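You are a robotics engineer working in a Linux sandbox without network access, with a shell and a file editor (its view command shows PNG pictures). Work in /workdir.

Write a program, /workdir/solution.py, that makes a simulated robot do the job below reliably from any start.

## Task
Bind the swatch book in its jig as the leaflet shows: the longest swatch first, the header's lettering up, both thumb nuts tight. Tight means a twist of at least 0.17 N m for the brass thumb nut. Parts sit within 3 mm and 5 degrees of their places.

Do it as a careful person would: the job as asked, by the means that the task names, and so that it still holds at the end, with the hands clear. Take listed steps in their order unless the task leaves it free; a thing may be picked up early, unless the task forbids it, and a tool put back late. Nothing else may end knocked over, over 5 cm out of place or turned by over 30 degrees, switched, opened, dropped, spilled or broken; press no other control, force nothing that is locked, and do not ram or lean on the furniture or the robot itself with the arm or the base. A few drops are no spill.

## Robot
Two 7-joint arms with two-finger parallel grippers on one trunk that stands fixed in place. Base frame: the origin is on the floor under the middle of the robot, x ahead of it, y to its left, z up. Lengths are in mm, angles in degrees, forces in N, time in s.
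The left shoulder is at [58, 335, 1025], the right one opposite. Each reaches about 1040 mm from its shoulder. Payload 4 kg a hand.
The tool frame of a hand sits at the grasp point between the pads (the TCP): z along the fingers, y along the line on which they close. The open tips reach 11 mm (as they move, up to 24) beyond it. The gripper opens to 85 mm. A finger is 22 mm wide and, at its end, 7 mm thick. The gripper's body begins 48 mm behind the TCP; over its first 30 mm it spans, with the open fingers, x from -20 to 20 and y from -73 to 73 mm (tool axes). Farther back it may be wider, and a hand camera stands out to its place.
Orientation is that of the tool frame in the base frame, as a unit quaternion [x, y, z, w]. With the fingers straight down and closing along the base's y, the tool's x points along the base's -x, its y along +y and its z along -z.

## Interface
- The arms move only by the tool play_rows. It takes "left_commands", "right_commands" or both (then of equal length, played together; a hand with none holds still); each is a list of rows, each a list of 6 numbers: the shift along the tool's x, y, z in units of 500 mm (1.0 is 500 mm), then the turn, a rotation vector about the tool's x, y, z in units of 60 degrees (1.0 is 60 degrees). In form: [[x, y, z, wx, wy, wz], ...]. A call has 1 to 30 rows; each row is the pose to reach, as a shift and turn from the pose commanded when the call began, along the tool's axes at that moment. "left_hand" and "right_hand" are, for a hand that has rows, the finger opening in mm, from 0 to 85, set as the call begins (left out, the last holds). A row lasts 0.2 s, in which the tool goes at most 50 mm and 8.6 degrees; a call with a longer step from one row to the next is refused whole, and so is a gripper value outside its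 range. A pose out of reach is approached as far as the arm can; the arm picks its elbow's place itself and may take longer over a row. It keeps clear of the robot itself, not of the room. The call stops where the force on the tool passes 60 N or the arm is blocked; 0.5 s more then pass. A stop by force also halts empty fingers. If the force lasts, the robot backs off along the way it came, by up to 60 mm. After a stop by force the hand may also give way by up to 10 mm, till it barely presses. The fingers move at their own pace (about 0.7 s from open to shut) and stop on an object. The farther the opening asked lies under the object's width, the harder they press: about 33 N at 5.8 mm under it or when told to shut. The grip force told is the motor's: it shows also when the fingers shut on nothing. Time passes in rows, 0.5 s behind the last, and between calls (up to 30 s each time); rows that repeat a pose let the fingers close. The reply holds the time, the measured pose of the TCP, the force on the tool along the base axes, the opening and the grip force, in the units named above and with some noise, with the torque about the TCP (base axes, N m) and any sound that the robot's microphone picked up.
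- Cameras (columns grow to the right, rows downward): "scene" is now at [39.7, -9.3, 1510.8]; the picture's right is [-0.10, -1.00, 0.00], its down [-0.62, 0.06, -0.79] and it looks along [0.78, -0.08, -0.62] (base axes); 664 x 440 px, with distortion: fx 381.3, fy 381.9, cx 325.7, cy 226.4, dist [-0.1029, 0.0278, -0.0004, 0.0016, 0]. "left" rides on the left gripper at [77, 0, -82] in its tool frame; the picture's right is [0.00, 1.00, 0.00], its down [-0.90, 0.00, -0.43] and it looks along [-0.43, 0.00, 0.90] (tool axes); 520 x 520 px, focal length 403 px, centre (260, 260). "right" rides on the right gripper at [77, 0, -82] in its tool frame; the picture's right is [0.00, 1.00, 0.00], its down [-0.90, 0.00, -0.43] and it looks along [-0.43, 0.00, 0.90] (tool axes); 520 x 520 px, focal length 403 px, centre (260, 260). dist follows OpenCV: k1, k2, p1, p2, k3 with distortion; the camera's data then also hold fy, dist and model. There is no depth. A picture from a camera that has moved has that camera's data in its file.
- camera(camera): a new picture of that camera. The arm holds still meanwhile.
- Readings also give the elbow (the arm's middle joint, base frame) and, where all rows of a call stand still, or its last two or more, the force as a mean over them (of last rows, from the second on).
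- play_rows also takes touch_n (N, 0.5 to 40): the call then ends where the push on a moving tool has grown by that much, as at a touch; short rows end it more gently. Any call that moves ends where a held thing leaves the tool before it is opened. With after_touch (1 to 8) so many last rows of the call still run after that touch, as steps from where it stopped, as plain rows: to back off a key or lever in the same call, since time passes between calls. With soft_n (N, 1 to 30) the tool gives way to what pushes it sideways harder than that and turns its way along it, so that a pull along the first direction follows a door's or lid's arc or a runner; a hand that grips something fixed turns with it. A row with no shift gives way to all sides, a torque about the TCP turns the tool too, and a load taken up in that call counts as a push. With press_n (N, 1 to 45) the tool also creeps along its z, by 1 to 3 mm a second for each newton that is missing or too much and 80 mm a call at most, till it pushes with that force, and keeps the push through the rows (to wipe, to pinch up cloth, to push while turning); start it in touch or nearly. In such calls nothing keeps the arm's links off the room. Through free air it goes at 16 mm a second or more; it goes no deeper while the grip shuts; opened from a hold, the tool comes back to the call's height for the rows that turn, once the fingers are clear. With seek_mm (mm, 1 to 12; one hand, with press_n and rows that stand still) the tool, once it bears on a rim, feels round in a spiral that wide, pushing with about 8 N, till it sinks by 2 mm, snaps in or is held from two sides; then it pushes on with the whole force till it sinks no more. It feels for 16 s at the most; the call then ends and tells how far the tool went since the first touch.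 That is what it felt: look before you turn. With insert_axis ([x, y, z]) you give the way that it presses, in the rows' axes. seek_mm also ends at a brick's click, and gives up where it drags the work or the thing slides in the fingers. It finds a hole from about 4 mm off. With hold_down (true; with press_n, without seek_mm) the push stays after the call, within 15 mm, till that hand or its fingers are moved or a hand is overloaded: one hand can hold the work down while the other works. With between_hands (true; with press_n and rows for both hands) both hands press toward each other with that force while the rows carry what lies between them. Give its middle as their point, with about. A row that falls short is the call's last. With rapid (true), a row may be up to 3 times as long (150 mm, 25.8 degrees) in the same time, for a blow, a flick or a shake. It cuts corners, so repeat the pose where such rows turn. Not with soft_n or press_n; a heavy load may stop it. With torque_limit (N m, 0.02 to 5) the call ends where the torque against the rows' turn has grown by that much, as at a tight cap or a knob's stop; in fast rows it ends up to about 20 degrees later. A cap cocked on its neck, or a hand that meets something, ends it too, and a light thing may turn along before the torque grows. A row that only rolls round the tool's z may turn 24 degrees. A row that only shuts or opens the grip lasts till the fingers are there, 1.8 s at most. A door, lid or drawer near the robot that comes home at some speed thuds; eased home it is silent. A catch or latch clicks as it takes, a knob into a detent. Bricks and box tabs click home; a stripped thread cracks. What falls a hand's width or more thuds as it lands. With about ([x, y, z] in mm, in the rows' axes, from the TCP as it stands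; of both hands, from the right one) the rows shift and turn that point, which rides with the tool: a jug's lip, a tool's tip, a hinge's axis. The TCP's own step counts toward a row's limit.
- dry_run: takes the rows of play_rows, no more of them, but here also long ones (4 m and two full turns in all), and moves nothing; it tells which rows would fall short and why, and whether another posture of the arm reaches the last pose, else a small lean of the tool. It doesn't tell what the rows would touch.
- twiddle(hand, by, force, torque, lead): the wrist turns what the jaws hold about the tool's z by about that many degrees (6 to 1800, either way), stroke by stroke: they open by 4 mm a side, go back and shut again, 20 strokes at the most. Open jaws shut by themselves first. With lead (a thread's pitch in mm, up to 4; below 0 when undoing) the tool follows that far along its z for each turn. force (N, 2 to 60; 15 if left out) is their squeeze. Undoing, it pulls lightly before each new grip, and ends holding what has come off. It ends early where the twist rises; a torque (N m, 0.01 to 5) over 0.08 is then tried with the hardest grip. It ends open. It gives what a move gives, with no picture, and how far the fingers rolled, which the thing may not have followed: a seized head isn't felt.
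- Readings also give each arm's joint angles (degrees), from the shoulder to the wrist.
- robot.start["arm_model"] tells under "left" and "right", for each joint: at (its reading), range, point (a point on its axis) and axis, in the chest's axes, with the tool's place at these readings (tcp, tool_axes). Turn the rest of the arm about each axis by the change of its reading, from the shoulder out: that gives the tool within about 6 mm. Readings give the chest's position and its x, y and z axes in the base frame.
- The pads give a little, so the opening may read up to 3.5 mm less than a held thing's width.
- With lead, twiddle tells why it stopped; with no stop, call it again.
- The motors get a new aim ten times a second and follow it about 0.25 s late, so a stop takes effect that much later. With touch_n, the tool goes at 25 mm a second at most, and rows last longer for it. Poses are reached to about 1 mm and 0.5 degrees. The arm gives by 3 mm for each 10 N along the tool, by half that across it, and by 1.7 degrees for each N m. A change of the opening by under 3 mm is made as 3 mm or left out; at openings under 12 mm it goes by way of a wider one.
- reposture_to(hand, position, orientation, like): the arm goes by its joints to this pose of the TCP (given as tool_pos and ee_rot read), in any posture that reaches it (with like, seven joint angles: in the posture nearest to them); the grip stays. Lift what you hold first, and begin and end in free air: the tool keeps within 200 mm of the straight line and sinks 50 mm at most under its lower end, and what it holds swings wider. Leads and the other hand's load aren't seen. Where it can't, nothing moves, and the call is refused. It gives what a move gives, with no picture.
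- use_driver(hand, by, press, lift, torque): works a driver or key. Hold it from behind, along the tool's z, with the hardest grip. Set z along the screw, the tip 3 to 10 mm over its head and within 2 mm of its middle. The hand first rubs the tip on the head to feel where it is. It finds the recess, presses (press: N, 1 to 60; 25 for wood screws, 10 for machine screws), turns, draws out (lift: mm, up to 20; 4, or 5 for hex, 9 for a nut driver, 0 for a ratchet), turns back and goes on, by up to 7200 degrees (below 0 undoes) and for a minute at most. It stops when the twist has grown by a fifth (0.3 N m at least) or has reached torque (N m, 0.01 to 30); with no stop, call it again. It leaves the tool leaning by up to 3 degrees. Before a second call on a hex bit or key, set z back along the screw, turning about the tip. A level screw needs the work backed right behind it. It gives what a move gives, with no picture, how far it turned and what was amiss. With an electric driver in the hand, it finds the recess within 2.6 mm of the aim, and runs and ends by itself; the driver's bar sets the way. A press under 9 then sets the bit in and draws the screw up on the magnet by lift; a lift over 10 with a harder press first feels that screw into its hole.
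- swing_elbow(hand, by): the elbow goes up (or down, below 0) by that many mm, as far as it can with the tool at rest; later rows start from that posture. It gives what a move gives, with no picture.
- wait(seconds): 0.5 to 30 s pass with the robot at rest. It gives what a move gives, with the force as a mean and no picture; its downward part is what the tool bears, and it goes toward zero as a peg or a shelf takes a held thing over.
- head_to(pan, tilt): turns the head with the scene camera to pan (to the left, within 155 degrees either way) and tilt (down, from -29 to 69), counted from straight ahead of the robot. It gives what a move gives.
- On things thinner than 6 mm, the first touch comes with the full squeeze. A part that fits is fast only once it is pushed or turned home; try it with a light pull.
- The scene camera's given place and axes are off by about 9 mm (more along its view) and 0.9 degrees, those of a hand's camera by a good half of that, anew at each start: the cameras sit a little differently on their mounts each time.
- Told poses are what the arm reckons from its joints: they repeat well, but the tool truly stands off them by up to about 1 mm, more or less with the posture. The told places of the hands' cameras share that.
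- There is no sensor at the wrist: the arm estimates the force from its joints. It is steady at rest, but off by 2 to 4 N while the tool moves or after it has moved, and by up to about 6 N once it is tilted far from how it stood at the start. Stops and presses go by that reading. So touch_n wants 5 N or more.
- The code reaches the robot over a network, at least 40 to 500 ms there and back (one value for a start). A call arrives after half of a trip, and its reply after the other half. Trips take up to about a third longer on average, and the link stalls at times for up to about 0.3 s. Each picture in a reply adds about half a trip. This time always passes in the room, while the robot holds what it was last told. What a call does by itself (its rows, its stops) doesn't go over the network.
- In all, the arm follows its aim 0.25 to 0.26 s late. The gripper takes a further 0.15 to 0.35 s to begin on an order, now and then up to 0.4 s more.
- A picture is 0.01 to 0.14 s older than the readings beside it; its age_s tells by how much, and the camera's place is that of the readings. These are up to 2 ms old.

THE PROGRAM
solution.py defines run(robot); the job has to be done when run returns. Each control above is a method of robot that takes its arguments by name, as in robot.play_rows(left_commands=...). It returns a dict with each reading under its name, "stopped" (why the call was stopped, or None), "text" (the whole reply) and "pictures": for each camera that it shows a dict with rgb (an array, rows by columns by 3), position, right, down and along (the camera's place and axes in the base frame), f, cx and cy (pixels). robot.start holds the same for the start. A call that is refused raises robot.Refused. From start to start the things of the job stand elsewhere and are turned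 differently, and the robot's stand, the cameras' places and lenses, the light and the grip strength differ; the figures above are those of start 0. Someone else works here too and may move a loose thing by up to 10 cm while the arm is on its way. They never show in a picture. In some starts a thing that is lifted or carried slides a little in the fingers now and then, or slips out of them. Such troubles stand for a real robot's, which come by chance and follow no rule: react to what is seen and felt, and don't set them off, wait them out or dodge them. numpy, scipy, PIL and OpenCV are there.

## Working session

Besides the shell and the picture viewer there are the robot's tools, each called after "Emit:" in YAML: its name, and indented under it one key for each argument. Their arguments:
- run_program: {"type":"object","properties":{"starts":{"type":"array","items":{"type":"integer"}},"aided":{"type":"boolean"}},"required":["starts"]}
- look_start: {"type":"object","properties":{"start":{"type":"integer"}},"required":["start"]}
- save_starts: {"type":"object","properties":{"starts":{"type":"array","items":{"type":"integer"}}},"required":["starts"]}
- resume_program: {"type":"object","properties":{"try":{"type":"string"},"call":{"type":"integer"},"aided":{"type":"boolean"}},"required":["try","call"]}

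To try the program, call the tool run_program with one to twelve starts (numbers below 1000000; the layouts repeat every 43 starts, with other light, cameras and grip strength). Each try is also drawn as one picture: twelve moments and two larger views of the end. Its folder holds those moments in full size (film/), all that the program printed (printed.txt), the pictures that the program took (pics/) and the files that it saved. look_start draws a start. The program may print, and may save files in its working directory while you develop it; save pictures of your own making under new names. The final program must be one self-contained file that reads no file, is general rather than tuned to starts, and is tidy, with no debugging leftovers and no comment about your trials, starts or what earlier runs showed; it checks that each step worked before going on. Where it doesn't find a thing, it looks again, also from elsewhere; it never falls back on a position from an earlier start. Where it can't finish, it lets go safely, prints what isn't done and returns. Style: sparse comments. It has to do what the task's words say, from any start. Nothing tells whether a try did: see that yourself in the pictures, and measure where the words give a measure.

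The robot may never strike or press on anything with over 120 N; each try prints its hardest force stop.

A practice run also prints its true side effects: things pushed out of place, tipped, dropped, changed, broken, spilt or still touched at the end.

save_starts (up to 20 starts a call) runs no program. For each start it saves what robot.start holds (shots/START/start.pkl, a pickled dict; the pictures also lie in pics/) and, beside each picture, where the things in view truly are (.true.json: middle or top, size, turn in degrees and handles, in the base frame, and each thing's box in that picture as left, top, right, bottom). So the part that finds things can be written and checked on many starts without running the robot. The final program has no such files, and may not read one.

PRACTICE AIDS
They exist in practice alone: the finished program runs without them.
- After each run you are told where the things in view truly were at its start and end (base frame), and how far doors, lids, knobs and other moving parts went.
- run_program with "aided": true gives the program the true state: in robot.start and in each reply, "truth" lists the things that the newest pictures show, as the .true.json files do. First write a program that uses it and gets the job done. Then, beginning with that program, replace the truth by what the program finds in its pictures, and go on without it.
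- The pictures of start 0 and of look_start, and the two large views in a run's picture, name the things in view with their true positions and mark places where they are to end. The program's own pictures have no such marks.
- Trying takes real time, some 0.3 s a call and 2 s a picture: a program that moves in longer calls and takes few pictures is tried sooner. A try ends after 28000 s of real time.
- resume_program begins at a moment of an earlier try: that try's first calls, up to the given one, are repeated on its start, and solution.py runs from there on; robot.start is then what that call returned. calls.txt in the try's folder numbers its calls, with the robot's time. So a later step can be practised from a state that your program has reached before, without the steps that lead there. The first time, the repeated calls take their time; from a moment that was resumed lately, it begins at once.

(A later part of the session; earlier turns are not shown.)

```bash
cd /workdir && cat src/a_geom.py src/d_arm.py src/e_job.py
```

```text
"""Binds the swatch book: four swatches by length, the header, then two thumb nuts. Units are mm and degrees."""
import contextlib
import copy
import functools
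import itertools

import cv2
import numpy as np
from scipy.spatial.transform import Rotation as Rot

UP = np.array([0.0, 0.0, 1.0])


class Trouble(Exception):
    pass


# ---------------------------------------------------------------- geometry

def frame(p=(0, 0, 0), R=np.eye(3)):
    T = np.eye(4)
    T[:3, :3], T[:3, 3] = R, p
    return T


def level(p, yaw=0.0):
    return frame(p, Rot.from_euler('z', yaw, degrees=True).as_matrix())


def nudge(d):
    return frame(d[:3], Rot.from_rotvec(d[3:], degrees=True).as_matrix())


def apply(T, P):
    return np.asarray(P, float) @ T[:3, :3].T + T[:3, 3]


def inv(T):
    return np.linalg.inv(T)


def unit(v):
    return v / np.maximum(np.linalg.norm(v, axis=-1, keepdims=True), 1e-9)


def bearing(v):
    return np.degrees(np.arctan2(v[1], v[0]))


def toward(yaw):
    return np.array([np.cos(np.radians(yaw)), np.sin(np.radians(yaw)), 0.0])


def wrap(a):
    return (a + 180) % 360 - 180


def tilt(T):
    return np.degrees(np.arccos(np.clip(T[2, 2], -1, 1)))


def levelled(T):
    return level(T[:3, 3], bearing(T[:3, 0]))


def raised(T, by):
    return frame(by * UP) @ T


def gap(a, b):
    return float(np.linalg.norm(np.subtract(a[:2], b[:2])))


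# ---------------------------------------------------------------- the arms

UPPER_ARM, FOREARM, WRIST, REACH = 420.0, 314.0, 309.5, 728.0
LEAST_BEND = 12.0


def attitude(heading, pitch=0.0, roll=0.0):
    """The camera's side faces the heading; with a pitch above 0 the fingers point that way too."""
    return Rot.from_euler('ZXY', [heading, 180 + roll, pitch], degrees=True).as_matrix()


def angles(R, near):
    heading, roll, pitch = Rot.from_matrix(R * [1, -1, -1]).as_euler('ZXY', degrees=True)
    return np.array([near + wrap(heading - near), -pitch, roll])


def pinch(point, heading, pitch, width, depth, back=0.0):
    """The tool's pose with this point between the pads, their lowest corners so much deeper, drawn back so far."""
    lean = np.radians(abs(pitch))
    inset = depth / (np.sin(lean) + np.cos(lean))
    R = attitude(heading, pitch)
    across = (inset - 11) * np.clip(pitch / 10, -1, 1)
    deep = (depth - (11 - abs(across)) * np.sin(lean)) / np.cos(lean)
    return frame(point - back * np.sign(pitch) * toward(heading) - R @ [across, 0, tip_reach(width) - deep], R)


@functools.lru_cache(maxsize=None)
def hand_points(width):
    z, y = tip_reach(width), width / 2
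    half = np.vstack([grid(span(11, 5.5), (y, y + 7), z - np.array([0, 5, 10, 18, 28, 38])),
                      grid((-8, 8), (y + 13,), (z - 12, z - 25)), grid((-14, 14), (y + 22,), (z - 38,)),
                      grid((-20, 20), (50, 73), (-35, -48, -78)), grid((-20, 0, 20), (0, 12, 25), (-48,)),
                      grid((-45, 45), (0, 30), (-90, -140, -200)), grid((60, 97), (0, 25), (-65, -100))])
    return np.vstack([half, half * [1, -1, 1]])


def distance(P, T, half, corner=0.0):
    """From points to a box with rounded upright corners."""
    q = abs((P - T[:3, 3]) @ T[:3, :3]) - half
    side = q[:, :2] + corner
    d = np.stack([np.linalg.norm(np.maximum(side, 0), axis=1) + np.minimum(side.max(1), 0) - corner, q[:, 2]], 1)
    return np.min(np.linalg.norm(np.maximum(d, 0), axis=1) + np.minimum(d.max(1), 0))


def covers(P, T, half):
    """Whether points lie over or under a box."""
    return np.all(abs(apply(inv(T), P))[..., :2] < half[:2] + 3, -1)


class Arm:
    def __init__(self, robot, side):
        self.robot, self.side, self.last = robot, side, robot.start
        self.sign = 1 if side == 'left' else -1
        self.shoulder = np.array(robot.start['chest position']) + [60, 330 * self.sign, 0]
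        self.park = frame([500, 600 * self.sign, 1030], attitude(30 * self.sign))
        self.eye = inv(self.tool) @ View(robot.start['pictures'][side]).cam
        self.held = self.taken_at = None
        self.floor = 900.0
        self.ground = None
        self.resync(self.azimuth(self.tool[:3, 3]) - self.sign * self.read('joint angles')[6])

    def read(self, name):
        return self.last[f'{self.side}_{name}']

    @property
    def tool(self):
        return frame(self.read('tool_pos'), Rot.from_quat(self.read('ee_rot')).as_matrix())

    @property
    def aim(self):
        return frame(self.state[:3], attitude(*self.state[3:]))

    def azimuth(self, p):
        return bearing(p - self.shoulder)

    def state_of(self, T):
        return np.r_[T[:3, 3], angles(T[:3, :3], self.azimuth(T[:3, 3]))]

    def resync(self, heading=None):
        """Takes the measured pose for the commanded one, with the hand wound about as far as the heading says."""
        T = self.tool
        self.state = np.r_[T[:3, 3], angles(T[:3, :3], self.state[3] if heading is None else heading)]

    def stretch(self, T):
        return np.linalg.norm(apply(T, -WRIST * UP) - self.shoulder)

    def bend(self, T):
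        """How far the hand is bent down from the forearm, with the elbow up. Near 0 the wrist may turn over."""
        wrist, far = apply(T, -WRIST * UP) - self.shoulder, np.clip(self.stretch(T), 200, REACH)
        slope = np.arccos((FOREARM ** 2 + far ** 2 - UPPER_ARM ** 2) / (2 * FOREARM * far)) - np.arcsin(unit(wrist)[2])
        return -np.degrees(np.arcsin(T[:3, 2] @ (np.sin(slope) * toward(bearing(wrist)) + np.cos(slope) * UP)))

    def strain(self, T):
        return max(self.stretch(T) - 700, 0) / 45 + max(LEAST_BEND - self.bend(T), 0) / 8

    def overreach(self, wrist):
        """How much too far from the shoulder the wrist is on the level; below 0, how much too near."""
        rise = wrist[2] - self.shoulder[2]
        near = max(110 + np.sqrt(max(FOREARM ** 2 - (406 - rise) ** 2, 0)), 280)
        out = gap(wrist, self.shoulder)
        return out - min(max(out, near), np.sqrt(max(REACH ** 2 - rise ** 2, 0)))

    def reaches(self, T, lift=60.0):
        wrist = T[:3, 3] - WRIST * T[:3, 2]
        wound = wrap(bearing(T[:3, 0] - T[:3, 2] * T[2, 0] / min(T[2, 2], -0.1)) - self.azimuth(wrist))
        return abs(wound) < 150 and wrist[0] > 230 and not any(self.overreach(wrist + z * UP) for z in (0, lift))

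    def line(self, a, b, step=45.0, turn=8.0):
        n = max(1, int(np.ceil(max(np.linalg.norm(b[:3] - a[:3]) / step, np.linalg.norm(b[3:] - a[3:]) / turn))))
        return [a + (b - a) * k / n for k in range(1, n + 1)]

    def within_reach(self, state):
        wrist = state[:3] - WRIST * attitude(*state[3:])[:, 2]
        over = self.overreach(wrist)
        return state - np.r_[toward(self.azimuth(wrist)) * (over - np.clip(over, -2, 2)), 0, 0, 0]

    def rows(self, states):
        back = inv(self.aim)
        steps = [back @ frame(s[:3], attitude(*s[3:])) for s in states]
        return {f'{self.side}_commands': [[*T[:3, 3] / 500, *Rot.from_matrix(T[:3, :3]).as_rotvec(degrees=True) / 60]
                                          for T in steps]}

    def play(self, states, opening=None, free=True, **options):
        """Plays the rows; True if they ran to their end. Only a touch that was asked for may end them early."""
        if opening is not None:
            options[f'{self.side}_hand'] = float(opening)
        for i in range(0, len(states), 30):
            part = states[i:i + 30]
            self.last = self.robot.play_rows(**self.rows(part), **options)
            stopped = self.last['stopped'] or ('out of reach' in self.last['text'] and 'a pose was out of reach')
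            if stopped:
                note('stop', self.side, [l for l in self.last['text'].split('\n') if 'stop' in l or 'reach' in l])  #D
                self.resync()
            else:
                self.state = part[-1]
                if free:
                    self.state = (self.state + np.r_[self.tool[:3, 3], angles(self.tool[:3, :3], self.state[3])]) / 2
            if self.held and not self.holds():
                raise Trouble('it slipped out of the fingers')
            if stopped and 'touch_n' not in options:
                raise Trouble(stopped)
            if stopped:
                return False
        return True

    def holds(self):
        if self.held and self.read('width') < self.held - 4.5:
            self.held = None
        return self.held is not None

    def move(self, T, step=45.0, turn=8.0, **options):
        return self.play(self.line(self.state, self.state_of(T), step, turn), **options)

    def kept_bent(self, state):
        while abs(state[4]) > 2 and self.bend(frame(state[:3], attitude(*state[3:]))) < LEAST_BEND:
            state = state + [0, 0, 6, 0, -2 * np.sign(state[4]), 0]
        return state

    def route(self, a, b):
        """Up to the safe height, across, and down."""
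        start, end = (s + np.r_[0, 0, max(self.floor - s[2], 0), 0, 0, 0] for s in (a, b))
        return [a, start, *(self.kept_bent(s) for s in [start] + self.line(start, end, 200.0, 30.0)), end, b]

    def untangle(self):
        """Takes a wrist that has turned over back to its usual side: through straight, then half round the forearm."""
        note('untangle', self.side, self.read('joint angles'), self.bend(self.tool))  #D
        here, high = self.state, self.state + [0, 0, max(self.floor + 100 - self.state[2], 1), 0, 0, 0]
        self.play(self.path([here, high]))
        wrist, fingers = apply(self.aim, -WRIST * UP), self.aim[:3, 2]
        forearm = unit(wrist - self.read('elbow'))
        hinge = unit(np.cross(forearm, fingers))
        inward = np.cross(forearm, hinge) * np.sign(hinge @ (self.shoulder - wrist))
        straight = Rot.from_rotvec(-hinge * np.arccos(forearm @ fingers)).as_matrix() @ self.aim[:3, :3]
        stops = [self.state]
        for a in np.radians(range(0, 181, 15)):
            R = Rot.from_rotvec(20 * (np.sin(a) * inward - np.cos(a) * hinge), degrees=True).as_matrix() @ straight
            stops.append(np.r_[wrist + WRIST * R[:, 2], angles(R, stops[-1][3])])
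        self.play(self.path(stops + [high, here], 25.0))
        note('untangled', self.read('joint angles'), vec(inv(self.aim) @ self.tool))  #D

    def turn_shoulder(self):
        """A shoulder that faces backward is near its stop; the same pose can be had with it facing forward."""
        joints = self.read('joint angles')
        like = [wrap(joints[0] + 180), -joints[1], wrap(joints[2] + 180), *joints[3:]]
        note('shoulder', self.side, joints)  #D
        with contextlib.suppress(self.robot.Refused):
            self.last = self.robot.reposture_to(hand=self.side, position=self.read('tool_pos'),
                                                orientation=self.read('ee_rot'), like=like)
            self.resync()

    def keep_posture(self):
        joints = self.read('joint angles')
        if joints[1] < 0 and abs(joints[0]) > 90 and self.state[2] > self.floor + 60 and not self.held:
            self.turn_shoulder()
        if self.bend(self.tool) > LEAST_BEND - 3:
            if self.read('joint angles')[5] < 0 and self.state[2] > self.floor - 20:
                self.untangle()
            self.raise_elbow()

    def raise_elbow(self):
        """The elbow drifts round the line from shoulder to wrist; this swings it back to the top."""
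        axis = unit(apply(self.tool, -WRIST * UP) - self.shoulder)
        out, up = (v - axis * (v @ axis) for v in (self.read('elbow') - self.shoulder, UP))
        rise = (unit(up) * np.linalg.norm(out) - out)[2]
        if unit(out) @ unit(up) < 0.9 and rise > 8:
            note('swing', self.side, np.degrees(np.arccos(unit(out) @ unit(up))), rise, self.read('joint angles'))  #D
            self.last = self.robot.swing_elbow(hand=self.side, by=float(rise))
            note('swung', self.read('elbow'), self.read('joint angles'), vec(inv(self.aim) @ self.tool), self.last['text'].split('\n')[-1])  #D
            self.resync()

    def path(self, stops, step=45.0):
        """Rows through these states, bent so as to stay in reach."""
        bent = [self.within_reach(s) for a, b in zip(stops, stops[1:]) if np.linalg.norm(b - a) > 0.01
                for s in self.line(a, b, 0.85 * step, 7.5) + [b]] or stops[-1:]
        return [s for a, b in zip(stops[:1] + bent, bent) for s in self.line(a, b, step)]

    def travel(self, T, opening=None):
        self.keep_posture()
        stops = self.route(self.state, self.state_of(T))
        legs = [stops[:3], stops[2:]] if stops[2][2] > stops[1][2] else [stops]
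        for states in map(self.path, legs):
            for part in np.array_split(states, len(states) // 16 + 1):
                self.play(self.line(self.state, part[0]) + list(part[1:]), opening)
                self.keep_posture()

    def could_visit(self, poses):
        states = [self.state]
        for T in poses:
            states += self.route(states[-1], self.state_of(T))[1:]
        dense = [self.within_reach(s) for a, b in zip(states, states[1:]) if np.linalg.norm(b - a) > 0.01
                 for s in self.line(a, b, 300.0, 45.0)]
        try:
            reply = self.robot.dry_run(**self.rows(dense[:30]))
        except self.robot.Refused:
            return True
        note('dry', reply['text'][:400])  #D
        return 'short by' not in reply['text']

    def place_exactly(self, T):
        self.move(T, 15.0, 4.0)
        for _ in range(4):
            self.rest()
            if gap(self.tool[:3, 3], T[:3, 3]) < 0.25:
                break
            self.move(T)

    def rest(self, seconds=0.5):
        self.last = self.robot.wait(seconds=seconds)

    def set_fingers(self, opening):
        self.play([self.state], opening, free=False)

    def picture(self):
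        v = View(self.robot.camera(camera=self.side)['pictures'][self.side])
        v.cam, v.arm = self.tool @ self.eye, self
        return v.without([apply(self.tool, hull) for hull in finger_hulls(self.read('width'))])

    def calibrate(self):
        """Finds the camera's place on the hand from the look of the fingers."""
        shots = []
        for opening in (25, 85):
            self.set_fingers(opening)
            self.rest()
            shots.append((View(self.robot.camera(camera=self.side)['pictures'][self.side]), self.read('width')))
        eye = find_camera(shots, self.eye)
        if eye is not None:
            self.eye = eye
        return eye is not None

    def viewpoint(self, target, far, heading=None, pitch=25):
        """A pose in reach from which the camera looks at the target, or None."""
        straight = self.azimuth(target)
        heading = straight if heading is None else heading
        ray = unit(self.eye[:3, :3] @ [0, -0.08, 1])
        choices = itertools.product(range(-15, 61, 5), (0, 0.25, 0.5, 0.75, 1))
        for lean, share in sorted(choices, key=lambda c: abs(c[0] - pitch) + 30 * c[1]):
            R = attitude(heading + share * wrap(straight - heading), lean)
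            back = max(far, (self.floor + (R @ self.eye[:3, 3])[2] - target[2]) / -(R @ ray)[2])
            T = frame(target - R @ (ray * back + self.eye[:3, 3]), R)
            if self.reaches(T, 0) and self.bend(T) > LEAST_BEND:
                return T
        return None


# ---------------------------------------------------------------- the job

PLATE_OPENING, NARROW_OPENING, SQUEEZE = 68, 62, 7.0


class Job:
    def __init__(self, robot):
        self.robot = robot
        self.left, self.right = self.arms = [Arm(robot, 'left'), Arm(robot, 'right')]
        self.calibrated = set()
        self.board = self.book = self.origin = None
        self.views = []
        self.loose, self.last_seen, self.risers, self.nuts = {}, {}, None, []
        self.stack, self.capped, self.wrenches, self.lifted = [], [], {}, set()
        self.stale, self.misses = True, []

    # ------------------------------------------------------------ looking

    def use(self, arm):
        """Parks the other arm."""
        other = self.left if arm is self.right else self.right
        if gap(other.state, other.park[:3, 3]) > 20:
            other.travel(other.park)
        return arm

    def park(self):
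        for arm in self.arms:
            arm.travel(arm.park)

    def look(self, target, far, arm=None, **how):
        for arm in [arm] if arm else sorted(self.arms, key=lambda a: gap(a.shoulder, target)):
            T = arm.viewpoint(target, far, **how)
            if T is not None:
                self.use(arm).travel(T, 85)
                if arm not in self.calibrated and arm.calibrate():
                    self.calibrated.add(arm)
                return [arm.picture()] if arm in self.calibrated else []
        return []

    def sight_board(self):
        self.park()
        shifts = grid(span(300, 12), span(480, 12), [0])
        for head in (None, (0, 45), (25, 45), (-25, 45)):
            if head:
                self.robot.head_to(pan=head[0], tilt=head[1])
            v = View(self.robot.camera(camera='scene')['pictures']['scene'])
            T, score = max((find_patch([v], BOARD, level([700, 0, z], 90), shifts, span(20, 10), 16)
                            for z in range(650, 900, 50)), key=lambda found: found[1])
            if score > 0.6:
                return T
        raise Trouble('the jig is not to be seen')

    def sweep(self, board, places):
        """Pictures from above of these places on the jig, one arm after the other."""
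        targets = sorted(apply(board, [[*p, 0] for p in places]), key=lambda t: -round(t[1] / 80))
        return [v for t in targets for v in self.look(t, 310, heading=0)]

    def survey(self, wide=False):
        board = self.sight_board() if self.board is None else self.board
        if self.board is None:
            for arm in self.arms:
                arm.floor = board[2, 3] + 150
        places = [(along, across) for along in (285, 95, -95, -285) for across in (0, 150)]
        if wide:
            places += [(along, across) for along in (380, 190, 0, -190, -380) for across in (-110, 75, 280)]
            places += [(along, across) for along in (470, -470) for across in (-20, 150)]
        self.views = views = self.sweep(board, places)
        if self.board is None:
            board = find_board(views, board)
            self.book = None if board is None else find_back(views, board)
            if self.book is None:
                raise Trouble('the jig with the back in it was not made out')
            for arm in self.arms:
                arm.floor = board[2, 3] + 100
            self.inspect_book(deep=3)
            self.origin = self.book
            self.board = board = raised(board, self.book[2, 3] - BACK.thick - board[2, 3])
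        P = apply(board, grid(span(330, 10), span(140, 10), [0]))
        for arm in self.arms:
            seen = [v.colour(P)[v.sees(P)] for v in views if v.arm is arm]
            if seen:
                arm.ground = np.median(np.vstack(seen), 0)
        self.loose = find_plates(views, board, [p for p in PLATES if p not in self.stack])
        self.last_seen.update(self.loose)
        if self.risers is None:
            self.risers = [bar for p, T in self.loose.items() for bar in p.risers(T)]
        self.nuts = []
        for v in views:
            for place in self.brass_in(v):
                if all(gap(place, T[:3, 3]) > 18 for T in self.nuts):
                    self.nuts.append(frame(place))
        self.stale = False
        note('survey', vec(board), vec(self.book), {p.length: vec(T) for p, T in self.loose.items()}, [T[:3, 3] for T in self.nuts])  #D

    def find_posts(self, views, within=4, deep=0):
        """Updates the book's pose, which has a little play in the jig."""
        def edges(eye):
            return post_edges(eye, self.height)

        T = snap(views, edges, self.book, grid(span(within, within / 8), span(within, within / 8), span(deep, 1)))
        T = fit(each(views, edges), T, [2, 2, deep + 0.01, 0.01, 0.01, 1], (5, 3, 2, 1.5))
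        quality = min(support(views, lambda eye: post_edges(eye, self.height, [c]), T) for c in HOLES)
        note('posts', vec(inv(self.book) @ T), T[2, 3], quality, v=views[-1], draw=[(T, edges)])  #D
        if quality > 0.45:
            self.book = T
        return quality > 0.45

    def inspect_book(self, deep=0):
        targets = apply(self.book, [[0, -30, 30], [0, 40, 30]])
        views = self.look(targets[0], 170)
        if views:
            views += self.look(targets[1], 170, views[0].arm)
        if not (views and any(self.find_posts(views, within, deep) for within in (4, 16))):
            raise Trouble('the posts were not made out')

    def brass_in(self, v):
        """Places of loose nuts in this view."""
        hulls = [hull for i in self.capped for z in (9, 16) for hull in nut_hulls(self.on_post(i, z))]
        hulls += [p.hull(T) for p, T in self.loose.items()]
        places = []
        for p in find_brass(v.without(hulls), v.arm.ground, self.board[2, 3] + 8):
            ray = (v.on_plane(v.project(p), self.board[2, 3] + z) for z in range(60, -4, -1))
            places.append(next((q for q in ray if q[2] < self.ground_under(q) + 10.5), p))
        return [p for p in places if np.all(abs(apply(inv(self.board), p)[:2]) < [520, 400])]

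    def ground_under(self, p):
        tops = [T[2, 3] + half[2] for T, half in [BOARD.box(self.board)] + self.layers() if covers(p, T, half)]
        return max(tops, default=self.board[2, 3] - BOARD.thick)

    def find(self, present):
        """Looks over the bench, and again more widely, till present() holds."""
        if self.stale or not present():
            self.survey()
        if not present():
            self.survey(wide=True)
        if not present():
            raise Trouble('it is not to be seen')

    # ------------------------------------------------------------ room for the hand

    @property
    def height(self):
        return sum(p.thick for p in self.stack)

    def on_post(self, i, over_stack):
        return self.book @ frame(HOLES[i] + (self.height + over_stack) * UP)

    def layers(self):
        tops = np.cumsum([0] + [p.thick for p in self.stack])
        return [p.box(raised(self.book, z)) for p, z in zip([BACK] + self.stack, tops)]

    def obstacles(self, skip=None):
        boxes = self.layers() + self.risers
        boxes += [(BACK.box(self.book)[0] @ frame([x, y, 0]), np.array([*half, 4])) for x, y, half in STOPS]
        boxes += [(self.book @ frame(c + POST_HEIGHT / 2 * UP), np.array([3, 3, POST_HEIGHT / 2]), 3) for c in HOLES]
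        boxes += [(self.on_post(i, 10), np.array([12.5, 12.5, 10]), 12.5) for i in self.capped]
        boxes += [p.box(T) for p, T in self.last_seen.items() if p is not skip and p not in self.stack]
        boxes += [(T @ frame(-UP), np.array([14, 14, 9]), 14) for T in self.nuts if T is not skip]
        return boxes

    def room(self, tool, opening, size, boxes):
        """How near the hand comes to things as it shuts; below 0 if it meets the bench or the jig."""
        P = apply(tool, np.vstack([hand_points(opening), hand_points(size)]))
        P = P[P[:, 2] < self.board[2, 3] + 85]
        if not len(P):
            return 50.0
        sunk = raised(self.board, -0.8)
        if P[:, 2].min() < sunk[2, 3] - BOARD.thick or distance(P, *BOARD.box(sunk, 10)) < 0:
            return -1.0
        return min(distance(P, *box) for box in boxes)

    def free_spots(self, half):
        """Places on the bench before the jig that the pictures show to be bare so far round."""
        for wide in (False, True):
            if wide:
                self.survey(wide=True)
            spots = []
            for across, along in itertools.product((205, 235, 265), span(240, 40)):
                T = self.board @ frame([along, across + half[1], -BOARD.thick])
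                P = apply(T, grid(span(half[0] + 20, 4), span(half[1] + 20, 4), [0]))
                bare, seen = np.ones(len(P), bool), np.zeros(len(P), bool)
                for v in self.views:
                    d, shown = v.colour(P) - v.arm.ground, v.sees(P)
                    bare &= ~shown | (d[:, 0] - d[:, 2] < -0.3)
                    seen |= shown
                if seen.mean() > 0.95 and bare.mean() > 0.998:
                    spots.append(T)
            if spots:
                return spots
        raise Trouble('there is no bare place to set it down')

    def first_feasible(self, plans, poses):
        for plan in sorted(plans, key=lambda plan: plan[0])[:40:3]:
            if self.use(plan[1]).could_visit(poses(plan)):
                return plan[1:]
        return None

    # ------------------------------------------------------------ taking and leaving

    def take(self, arm, tool, opening, size, normal=UP):
        arm.move(frame(16 * normal) @ tool, 20.0, opening=opening)
        arm.move(tool, 3.0, touch_n=9)
        if arm.tool[2, 3] - tool[2, 3] > 3:
            raise Trouble('the fingers met something')
        arm.set_fingers(size - SQUEEZE)
        if not size - 3.5 < arm.read('width') < size + 3:
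            note('width', arm.read('width'))  #D
            raise Trouble('the fingers did not get it')
        arm.held, arm.taken_at = size, tool
        arm.move(raised(arm.aim, 12), 4.0)
        arm.move(raised(arm.aim, max(arm.floor - 15 - arm.state[2], 10)), 20.0)

    def let_go(self, arm, opening, lift=60):
        arm.held = None
        arm.set_fingers(opening)
        arm.move(raised(arm.aim, 12), 6.0)
        arm.play(arm.path([arm.state, arm.state + [0, 0, lift - 12, 0, 0, 0]], 28.0))

    def set_down(self, arm, tool, opening):
        arm.travel(raised(tool, 30))
        arm.move(tool, 3.0, touch_n=7)
        self.let_go(arm, opening)

    def recover(self):
        """Puts back whatever is in the fingers and lifts the hands clear."""
        self.stale = True
        for arm in self.arms:
            arm.rest()
            arm.resync()
            if arm.holds():
                arm.move(raised(arm.aim, max(arm.floor - arm.state[2], 1)), 6.0)
                arm.travel(raised(arm.taken_at, 120))
                arm.move(raised(arm.taken_at, 1), 4.0, touch_n=7)
            if arm.held or arm.state[2] < arm.floor - 5:
                self.let_go(arm, min(85, arm.read('width') + 12), max(arm.floor - arm.state[2], 20))
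```

```bash
cd /workdir && cat src/c_find.py src/h_run.py; cat dev/x_drop.py dev/build.sh dev/rep.sh
```

```text
# ---------------------------------------------------------------- finding things

def find_camera(shots, told):
    """The camera's true pose in the tool frame, from pictures of the fingers; shots are (view, opening)."""
    terms = []
    for v, width in shots:
        v.cam = np.eye(4)
        terms.append((v, lambda eye, E=finger_edges(width): E))
    T = inv(told)
    shifts = grid(span(20, 2), span(20, 2), span(28, 2))
    score = sum(v.match(T, edges(None)[::3], shifts, 2.5) for v, edges in terms)
    tries = [fit(terms, frame(s) @ T, [5, 5, 5, 0.7, 0.7, 0.7], (8, 6, 4, 3, 2, 2))
             for s in shifts[np.argsort(-score)[:4]]]
    quality = [np.mean([support([v], edges, T, 0.9) for v, edges in terms]) for T in tries]
    return inv(tries[np.argmax(quality)]) if max(quality) > 0.8 else None


def find_patch(views, plate, T, shifts, turns, band, warmer=1):
    """The pose of a rectangle that is warmer in colour than what lies round it, or cooler, and its contrast."""
    E = plate.rim[::5]
    best = (0.0, T)
    for turn in turns:
        now = T @ level((0, 0, 0), turn)
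        inner, outer = (apply(now, E[:, :3] + s * band * outward(E)) + shifts[:, None] for s in (-1, 1))
        total, count = 0, 0.2 * len(E)
        for v in views:
            step = warmer * (v.colour(inner) - v.colour(outer))
            seen = v.sees(inner) & v.sees(outer)
            total = total + np.sum(np.clip(step[..., 0] - step[..., 2], -0.1, 0.4) / 0.4 * seen, 1)
            count = count + seen.sum(1)
        score = total / count
        if score.max() > best[0]:
            best = (score.max(), frame(shifts[score > score.max() - 0.01].mean(0)) @ now)
    return best[1], best[0]


def find_board(views, T):
    T, _ = find_patch(views, BOARD, T, grid(span(48, 8), span(48, 8), span(60, 15)), span(6, 3), 8)
    T, _ = find_patch(views, BOARD, T, grid(span(9, 3), span(9, 3), span(12, 4)), span(1.5, 1.5), 3)
    T = fit(each(views, BOARD.outline), T, [5, 5, 8, 0.01, 0.01, 2], (10, 6, 4, 2.5, 2))
    return T if support(views, BOARD.outline, T, 3) > 0.5 else None


def find_back(views, board):
    """The back lies lengthwise in the jig; the posts tell which is its bound end."""
    T = board @ frame([BACK.length / 2 - BACK.head, 0, BACK.thick])
    T, score = find_patch(views, BACK, T, grid(span(72, 3), span(72, 3), [0]), [0], 4, -1)
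    T = fit(each(views, BACK.outline), T, [3, 3, 1, 0.01, 0.01, 2], (8, 5, 3, 2))
    ends = [T, T @ level([BACK.head + BACK.tail, 0, 0], 180)]
    shifts = grid(span(2, 1), span(2, 1), [0])
    T = max(ends, key=lambda T: sum(v.match(T, post_edges(v.eye(T), 0), shifts).max() for v in views))
    note('back', score, support(views, BACK.outline, T, 2.0))  #D
    return T if score > 0.4 and support(views, BACK.outline, T, 2.0) > 0.5 else None


def dark_spots(v, z):
    """Pixels that look like a hole in something about z high."""
    r = 3.5 * v.f[0] / np.linalg.norm(v.on_plane(v.c, z) - v.cam[:3, 3])
    grey = v.log.mean(2)
    core = cv2.GaussianBlur(grey, (0, 0), 0.45 * r)
    ring = cv2.GaussianBlur(grey, (0, 0), 0.35 * r)
    shifts = [np.c_[np.eye(2), 2.1 * r * toward(a)[:2]] for a in range(0, 360, 30)]
    around = [cv2.warpAffine(ring, M, grey.shape[::-1], borderMode=cv2.BORDER_REPLICATE) for M in shifts]
    depth = (np.sort(around, 0)[1] - core) * v.free
    rows, cols = np.nonzero((depth > 0.2) & (depth >= cv2.dilate(depth, np.ones((2 * int(2 * r) + 1,) * 2))))
    return np.stack([cols, rows], 1)[np.argsort(-depth[rows, cols])[:25]].astype(float)


def contrast(views, T, E):
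    """The step in colour across a straight piece of outline, in the view that shows it best."""
    best = 0.0
    for v in views:
        inner, outer = (apply(T, E[:, :3] + s * outward(E)) for s in (-2.0, 3.0))
        seen = v.sees(inner) & v.sees(outer)
        if seen.sum() >= 0.3 * len(E):
            best = max(best, np.linalg.norm(np.median((v.colour(inner) - v.colour(outer))[seen], 0)))
    return best


def plate_score(views, plate, T):
    """High only where both ends, and both sides up to the tail, show."""
    head, left, tail, right = plate.sides
    pieces = head, tail, left[-12:], right[:12], left[:12], right[-12:]
    return min(contrast(views, T, E) for E in pieces)


def fit_plate(views, plate, T, sigma, reach=8):
    T = fit(each(views, plate.rough), T, sigma, [r for r in (12, 8, 5, 3, 2) if r <= reach])
    return fit(each(views, plate.edges), T, sigma, (2, 1.5))


def locate_plate(v, plate, T):
    """The pose of a plate that lies within a few mm of T."""
    T = snap([v], plate.edges, T, grid(span(6, 1), span(6, 1), span(4, 2)))
    lean = min(0.02 + tilt(T) / 3, 3)
    sigma = [2, 2, 3, lean, lean, 2]
    tries = [fit_plate([v], plate, T, sigma), fit([(v, plate.edges)], T, sigma, (3, 2, 1.5))]
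    return max(tries, key=lambda T: support([v], plate.edges, T))


def leanings(eye, T):
    """Poses of a plate in which the eye sees its holes where they are in T."""
    a, b = unit(apply(T, HOLES) - eye)
    for ratio, roll in grid(1 + span(0.1, 0.005), span(50, 5)):
        x = a - ratio * b
        R = Rot.from_euler('ZYX', [bearing(x), -np.degrees(np.arcsin(unit(x)[2])), roll], degrees=True)
        yield frame(eye + (a + ratio * b) * HOLES[0, 0] / np.linalg.norm(x), R.as_matrix())


def pose_plate(views, plate, eye, T):
    """The pose of a plate whose holes the eye sees as in T: lying level, unless a tilt fits clearly better."""
    def quality(T):
        return support([best], plate.edges, T) + support(views, plate.edges, T, 2.0)

    def refined(T, lean):
        for seen in (views, [best]):
            T = fit(each(seen, plate.edges), T, [2, 2, 3, lean, lean, 1], (3, 2, 1.5))
        return T

    E = np.vstack([plate.rim, plate.marks(100 * UP)])
    P = apply(T, E[:, :3])
    best = max(views, key=lambda v: v.sees(P).mean() - gap(v.project(P.mean(0)), v.c) / 2000)
    views = [v for v in views if v is best or v.sees(P).mean() > 0.3]
    poses = list(leanings(eye, T))
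    shifts = np.array([apply(pose, E[:, :3]) - P for pose in poses])
    start = poses[np.argmax(sum(v.match(T, E, shifts, 1.5) for v in views))]
    free = max((refined(start @ nudge([0, 0, 0, roll, 0, 0]), 3) for roll in span(16, 8)), key=quality)
    flat = max(refined(levelled(free), 0.02), locate_plate(best, plate, levelled(T)), key=quality)
    return free if (quality(free) - quality(flat)) * tilt(free) > 0.8 else flat


def find_plates(views, board, wanted):
    """Pairs of holes give the candidates; the outline tells which plate it is."""
    z = board[2, 3] + 12
    candidates, found = [], {}
    for v in views:
        for pair in itertools.combinations(dark_spots(v, z), 2):
            a, b = v.on_plane(pair, z)
            top = v.cam[2, 3] - (v.cam[2, 3] - z) * 57 / max(gap(a, b), 1)
            if not z - 32 < top < z + 60:
                continue
            a, b = v.on_plane(pair, top)
            T = fit([(v, hole_edges)], level((a + b) / 2, bearing(a - b)), [2, 2, 3, 0.1, 0.1, 2], (3, 2))
            for start in (T, T @ level((0, 0, 0), 180)):
                if min(contrast([v], start, E) for E in (HEADER.sides[1], HEADER.sides[3])) < 0.04:
                    break
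                now = fit([(v, lambda eye: np.vstack([HEADER.sides[i] for i in (0, 1, 3)] + [hole_edges(eye)]))],
                          start, [2, 2, 5, 0.1, 1, 2], (4, 3, 2))
                for plate in wanted:
                    pose = fit([(v, plate.rough)], now, [1, 1, 3, 2, 4, 1], (5, 3, 2))
                    quality = support([v], plate.rough, pose)
                    score = min(plate_score(views, plate, pose), 0.3) * quality
                    if quality > 0.55 and score > 0.035:
                        candidates.append((score, plate, v.cam[:3, 3], start))
    for _, plate, eye, T in sorted(candidates, key=lambda c: -c[0]):
        if plate not in found and all(gap(T[:3, 3], other[:3, 3]) > 15 for other in found.values()):
            found[plate] = pose_plate(views, plate, eye, T)
    return found


def find_tip(views, guess, within):
    """The top of a post seen from above, a small bright disc with a darker chamfer round it; or None."""
    ring = circle(0 * UP, 1, 24)[:, :3]
    rays = []
    for v in views:
        grey, best = cv2.GaussianBlur(np.log(v.rgb.mean(2) + 8), (0, 0), 0.6), guess
        for half, step in ((within, 0.25), (0.3, 0.05)):
            P = best + grid(span(half, step), span(half, step), [0])
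            inner, outer = (v.sample(grey, v.project(P[:, None] + r * ring)) for r in (1.6, 2.4))
            score = ((inner - outer).mean(1) - (inner - outer).std(1)) * v.sees(P)
            best = P[np.argmax(score)]
        note('tip', best, score.max(), v=v, draw=[(frame(best), lambda eye: circle(0 * UP, 2, 12))])  #D
        if score.max() > 0.1:
            rays.append((v, v.project(best)))
    if not rays:
        return None
    P = min(([v.on_plane(uv, guess[2] + dz) for v, uv in rays] for dz in span(3, 0.1)),
            key=lambda P: gap(P[0], P[-1]) + 0.05 * abs(P[0][2] - guess[2]))
    return np.mean(P, 0) if gap(P[0], P[-1]) < 0.6 else None


def brass_mask(v, ground):
    """Brass is yellower than the board, whose colour in this camera is ground; a glare is nearly white."""
    d = v.log - ground
    yellow = (d[..., 1] - d[..., 2] > 0.24) & (abs(d[..., 0] - d[..., 1]) < 0.25)
    glare = (v.rgb[..., :2].min(2) > 225) & (v.rgb[..., 0] >= v.rgb[..., 2])
    return ((yellow | glare) & (v.free > 0)).astype(np.uint8)


def find_brass(v, ground, z):
    """Places of nut-sized patches of brass."""
    scale = v.f[0] / np.linalg.norm(v.on_plane(v.c, z) - v.cam[:3, 3])
    disc = cv2.getStructuringElement(cv2.MORPH_ELLIPSE, (2 * int(2.5 * scale) + 1,) * 2)
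    mask = cv2.morphologyEx(cv2.morphologyEx(brass_mask(v, ground), cv2.MORPH_CLOSE, disc), cv2.MORPH_OPEN, disc)
    places = []
    for contour in cv2.findContours(mask, cv2.RETR_EXTERNAL, cv2.CHAIN_APPROX_NONE)[0]:
        P = v.on_plane(contour[:, 0], z)[:, :2].astype(np.float32)
        centre, size, _ = cv2.minAreaRect(P)
        if 16 < max(size) < 42 and 150 < cv2.contourArea(P) < 950:
            places.append(np.array([*centre, z]))
    return places


def nut_hulls(T):
    return [apply(T, np.vstack([circle(z * UP, r, 20)[:, :3] for z in ends]))
            for r, ends in ((12.4, (-4.8, 4.8)), (7, (-9, -5)))]


def nut_score(views, grounds, T):
    """How well a nut in this pose explains the brass and the edges in the pictures."""
    overlaps = []
    for v, ground in zip(views, grounds):
        hulls = nut_hulls(T)
        model, near = (v.stencil(hulls, m) & (v.free > 0) for m in (0, 12))
        bore = v.stencil([apply(T, circle(z * UP, 3.6, 12)[:, :3]) for z in (5, -9) if z * v.eye(T)[2] > z * z])
        brass = (brass_mask(v, ground) > 0) & near
        overlaps.append(np.sum(brass & model & ~bore) / max(np.sum((brass | model) & ~bore), 1))
    return np.mean(overlaps) * support(views, nut_edges, T)


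def wrong_face(views, T):
    """Whether looks down the bore show the collar's edge where the nut's plain face should be, or the reverse."""
    rings, side = [], np.sign(views[0].eye(T)[2])
    for v in views:
        if side * unit(v.eye(T))[2] > 0.88:
            _, _, off, strength = v.seek(T, circle(side * 9 * UP, 6.9, 48), 2)
            rings.append(np.percentile(strength * (abs(off) < 1.5), 70))
    return bool(rings) and (max(rings) > 0.065) != (side < 0)


def find_nut(views, grounds, place):
    """The pose of the nut near this place, however it lies, and its score."""
    def scored(T):
        T = fit(each(views, nut_edges), T, [5, 5, 5, 20, 20, 0.01], (8, 6, 4, 3, 2))
        return T, nut_score(views, grounds, T)

    tries = []
    for lean, step in ((0, 360), (180, 360), (35, 60), (90, 45)):
        for way in range(0, 360, step):
            T = frame(place, Rot.from_euler('ZY', [way, lean], degrees=True).as_matrix())
            shifts = grid(span(3, 1.5), span(3, 1.5), span(6, 3))
            tries.append(scored(snap(views, lambda eye: nut_edges(eye)[::2], T, shifts, 2.0)))
    best = max(tries, key=lambda t: t[1])
    ways = best, scored(best[0] @ nudge([0, 0, 0, 180, 0, 0]))
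    return max(ways, key=lambda t: t[1] - 0.2 * wrong_face(views, t[0]))
    # ------------------------------------------------------------ all steps

    def manage(self, step, tries=9):
        """Gives None once the step is done, else the last trouble."""
        for _ in range(tries):
            try:
                return step()
            except (Trouble, self.robot.Refused) as error:
                trouble = error
                note('TROUBLE', error)  #D
            self.calm()
        return trouble

    def calm(self):
        for _ in range(3):
            try:
                return self.recover()
            except (Trouble, self.robot.Refused):
                continue


def run(robot):
    job = Job(robot)
    steps = [(f'lay the {plate.name}', functools.partial(job.lay, plate)) for plate in PLATES]
    steps += [(f'tighten nut {i + 1}', functools.partial(job.tighten, i)) for i in range(len(HOLES))]
    for k, (_, step) in enumerate(steps):
        trouble = job.manage(step)
        if trouble:
            print('Not done:', ', '.join(name for name, _ in steps[k:]), f'({trouble}).')
            break
    else:
        twists = [np.mean(wrench.twists) for wrench in job.wrenches.values()]
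        print('The swatch book is bound; the nuts hold against about {:.2f} and {:.2f} N m.'.format(*twists))
        if min(twists) < TIGHT:
            print(f'The fingers slip too soon to confirm {TIGHT} N m by feel.')
    job.manage(job.park, 2)
def _run(robot):
    rng=np.random.default_rng(int(abs(robot.start['left_tool_pos'][0]*1000+robot.start['right_tool_pos'][1]*77))+SEED)
    job=Job(robot); dropped=set(); thread_on=job.thread_on; survey=job.survey; K=[0]
    def truth():
        return [(t['name'].split()[0],t['centre'],t['yaw'],t.get('tilt'),t.get('foot_top_z')) for t in robot.truth or [] if t['name'].endswith(('linen swatch','header'))]
    def fake(plate,arm,hold,goal):
        if plate in dropped: return thread_on(plate,arm,hold,goal)
        dropped.add(plate)
        turned=inv(job.seat(plate))@goal
        side=job.book[:3,1]*np.sign(job.book[:3,1]@(arm.shoulder-job.book[:3,3])); ahead=(job.book@turned)[:3,0]
        lead=apply(inv(hold),[0,0,20])[0]-HOLES[1,0]
        def tool_for(z,shift=(0,0,0)): return frame(shift)@raised(job.book,z+plate.thick)@turned@inv(hold)
        H=tool_for(POST_HEIGHT+16,side*44-ahead*max(lead+35,10))
        stops=arm.route(arm.state,arm.state_of(H))+[arm.state_of(tool_for(POST_HEIGHT+12))]
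        states=arm.path(stops,20.0); k=int(rng.uniform(0.15,1)*len(states))+1
        states=arm.path([arm.state]+states[:k][2::3]+[states[:k][-1]])
        for part in np.array_split(states,len(states)//16+1):
            arm.play(arm.line(arm.state,part[0])+list(part[1:])); arm.keep_posture()
        note('DROP',plate.name,k,arm.state); arm.held=None; arm.set_fingers(62); arm.rest(1.5); arm.held=plate.width+20
        raise Trouble('dropped')
    def saved(wide=False):
        survey(wide)
        if dropped:
            K[0]+=1; note('SAVED',K[0],wide,{p.length:(vec(T),tilt(T)) for p,T in job.loose.items() if p in dropped})
            pickle.dump(dict(views=[dict(rgb=v.rgb.astype(np.uint8),cam=v.cam,free=v.free,f=v.f,c=v.c,tool=None,ground=v.arm.ground,truth=v.truth) for v in job.views],book=job.book,board=job.board,risers=job.risers,stack=len(job.stack),nuts=job.nuts),open(f's{K[0]}.pkl','wb'))
    pic=Arm.picture
    def picture(self):
        v=pic(self); v.truth=robot.truth; return v
    Arm.picture=picture
    job.thread_on=fake; job.survey=saved
    for plate in PLATES:
        t=job.manage(functools.partial(job.lay,plate),7)
        note('RESULT',plate.name,t); print(plate.name,t)
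        if t: break
    job.manage(job.park,2)
SEED=0
#!/bin/bash
cd /workdir
if [ "$1" = final ]; then cat src/*.py | grep -v '#D$' > solution.py; else cat src/*.py dev/hook.py $1 > solution.py; fi
python -m py_compile solution.py && wc -l solution.py
#!/bin/bash
cd /workdir
for d in runs/$1_start*; do r=${d#runs/}; python dev/t20.py $r; grep "TROUBLE\|SOUND\|Error\|untangle\|stand up" $d/out.txt | sed 's/np.float64//g; s/  */ /g' | cut -c1-110; done
```

```bash
cd /workdir && sed -n 78,160p runs/057_start871/out.txt | cut -c1-200; ls runs/057_start871 | head -50
```

```text
319 t565 posts: [ 0.31  0.73 -0.   -0.   -0.   -0.16] 759.03 0.38 [v26]
319 t565 posts: [-0.29  0.72  0.   -0.   -0.   -0.84] 759.03 0.39 [v27]
319 t565 TROUBLE: the posts were not made out
341 t602 survey: [ 649.72 -130.17  751.02   -0.     -0.     90.08] [681.   -53.42 759.03  -0.    -0.    90.52] {155: ([681.51,  55.57, 766.12,  -0.  ,   0.  ,   0.23]), 190: ([ 698.45, -315.03,  765.8
341 t602 SAVED: 7 False {}
345 t614 posts: [ 0.19  0.55  0.   -0.   -0.   -0.46] 759.03 0.40 [v28]
345 t614 posts: [-0.31  0.48 -0.    0.    0.   -0.5 ] 759.03 0.33 [v29]
345 t614 TROUBLE: the posts were not made out
367 t652 survey: [ 649.72 -130.17  751.02   -0.     -0.     90.08] [681.   -53.42 759.03  -0.    -0.    90.52] {155: ([682.09,  55.27, 765.57,  -0.  ,   0.  ,   0.24]), 190: ([ 699.46, -314.82,  766.1
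367 t652 SAVED: 8 False {}
371 t664 posts: [ 0.01  0.26  0.    0.   -0.   -0.32] 759.03 0.45 [v30]
371 t664 posts: [ 0.02  0.23  0.    0.   -0.   -0.3 ] 759.03 0.42 [v31]
371 t664 TROUBLE: the posts were not made out
373 t667 RESULT: 225 mm swatch the posts were not made out
calls.txt
film
film.png
out.txt
pics
printed.txt
s1.pkl
s2.pkl
s3.pkl
s4.pkl
s5.pkl
s6.pkl
s7.pkl
s8.pkl
solution.py
v1.pkl
v10.pkl
v11.pkl
v12.pkl
v13.pkl
v14.pkl
v15.pkl
v16.pkl
v17.pkl
v18.pkl
v19.pkl
v2.pkl
v20.pkl
v21.pkl
v22.pkl
v23.pkl
v24.pkl
v25.pkl
v26.pkl
v27.pkl
v28.pkl
v29.pkl
v3.pkl
v30.pkl
v31.pkl
v4.pkl
v5.pkl
v6.pkl
v7.pkl
v8.pkl
v9.pkl
```

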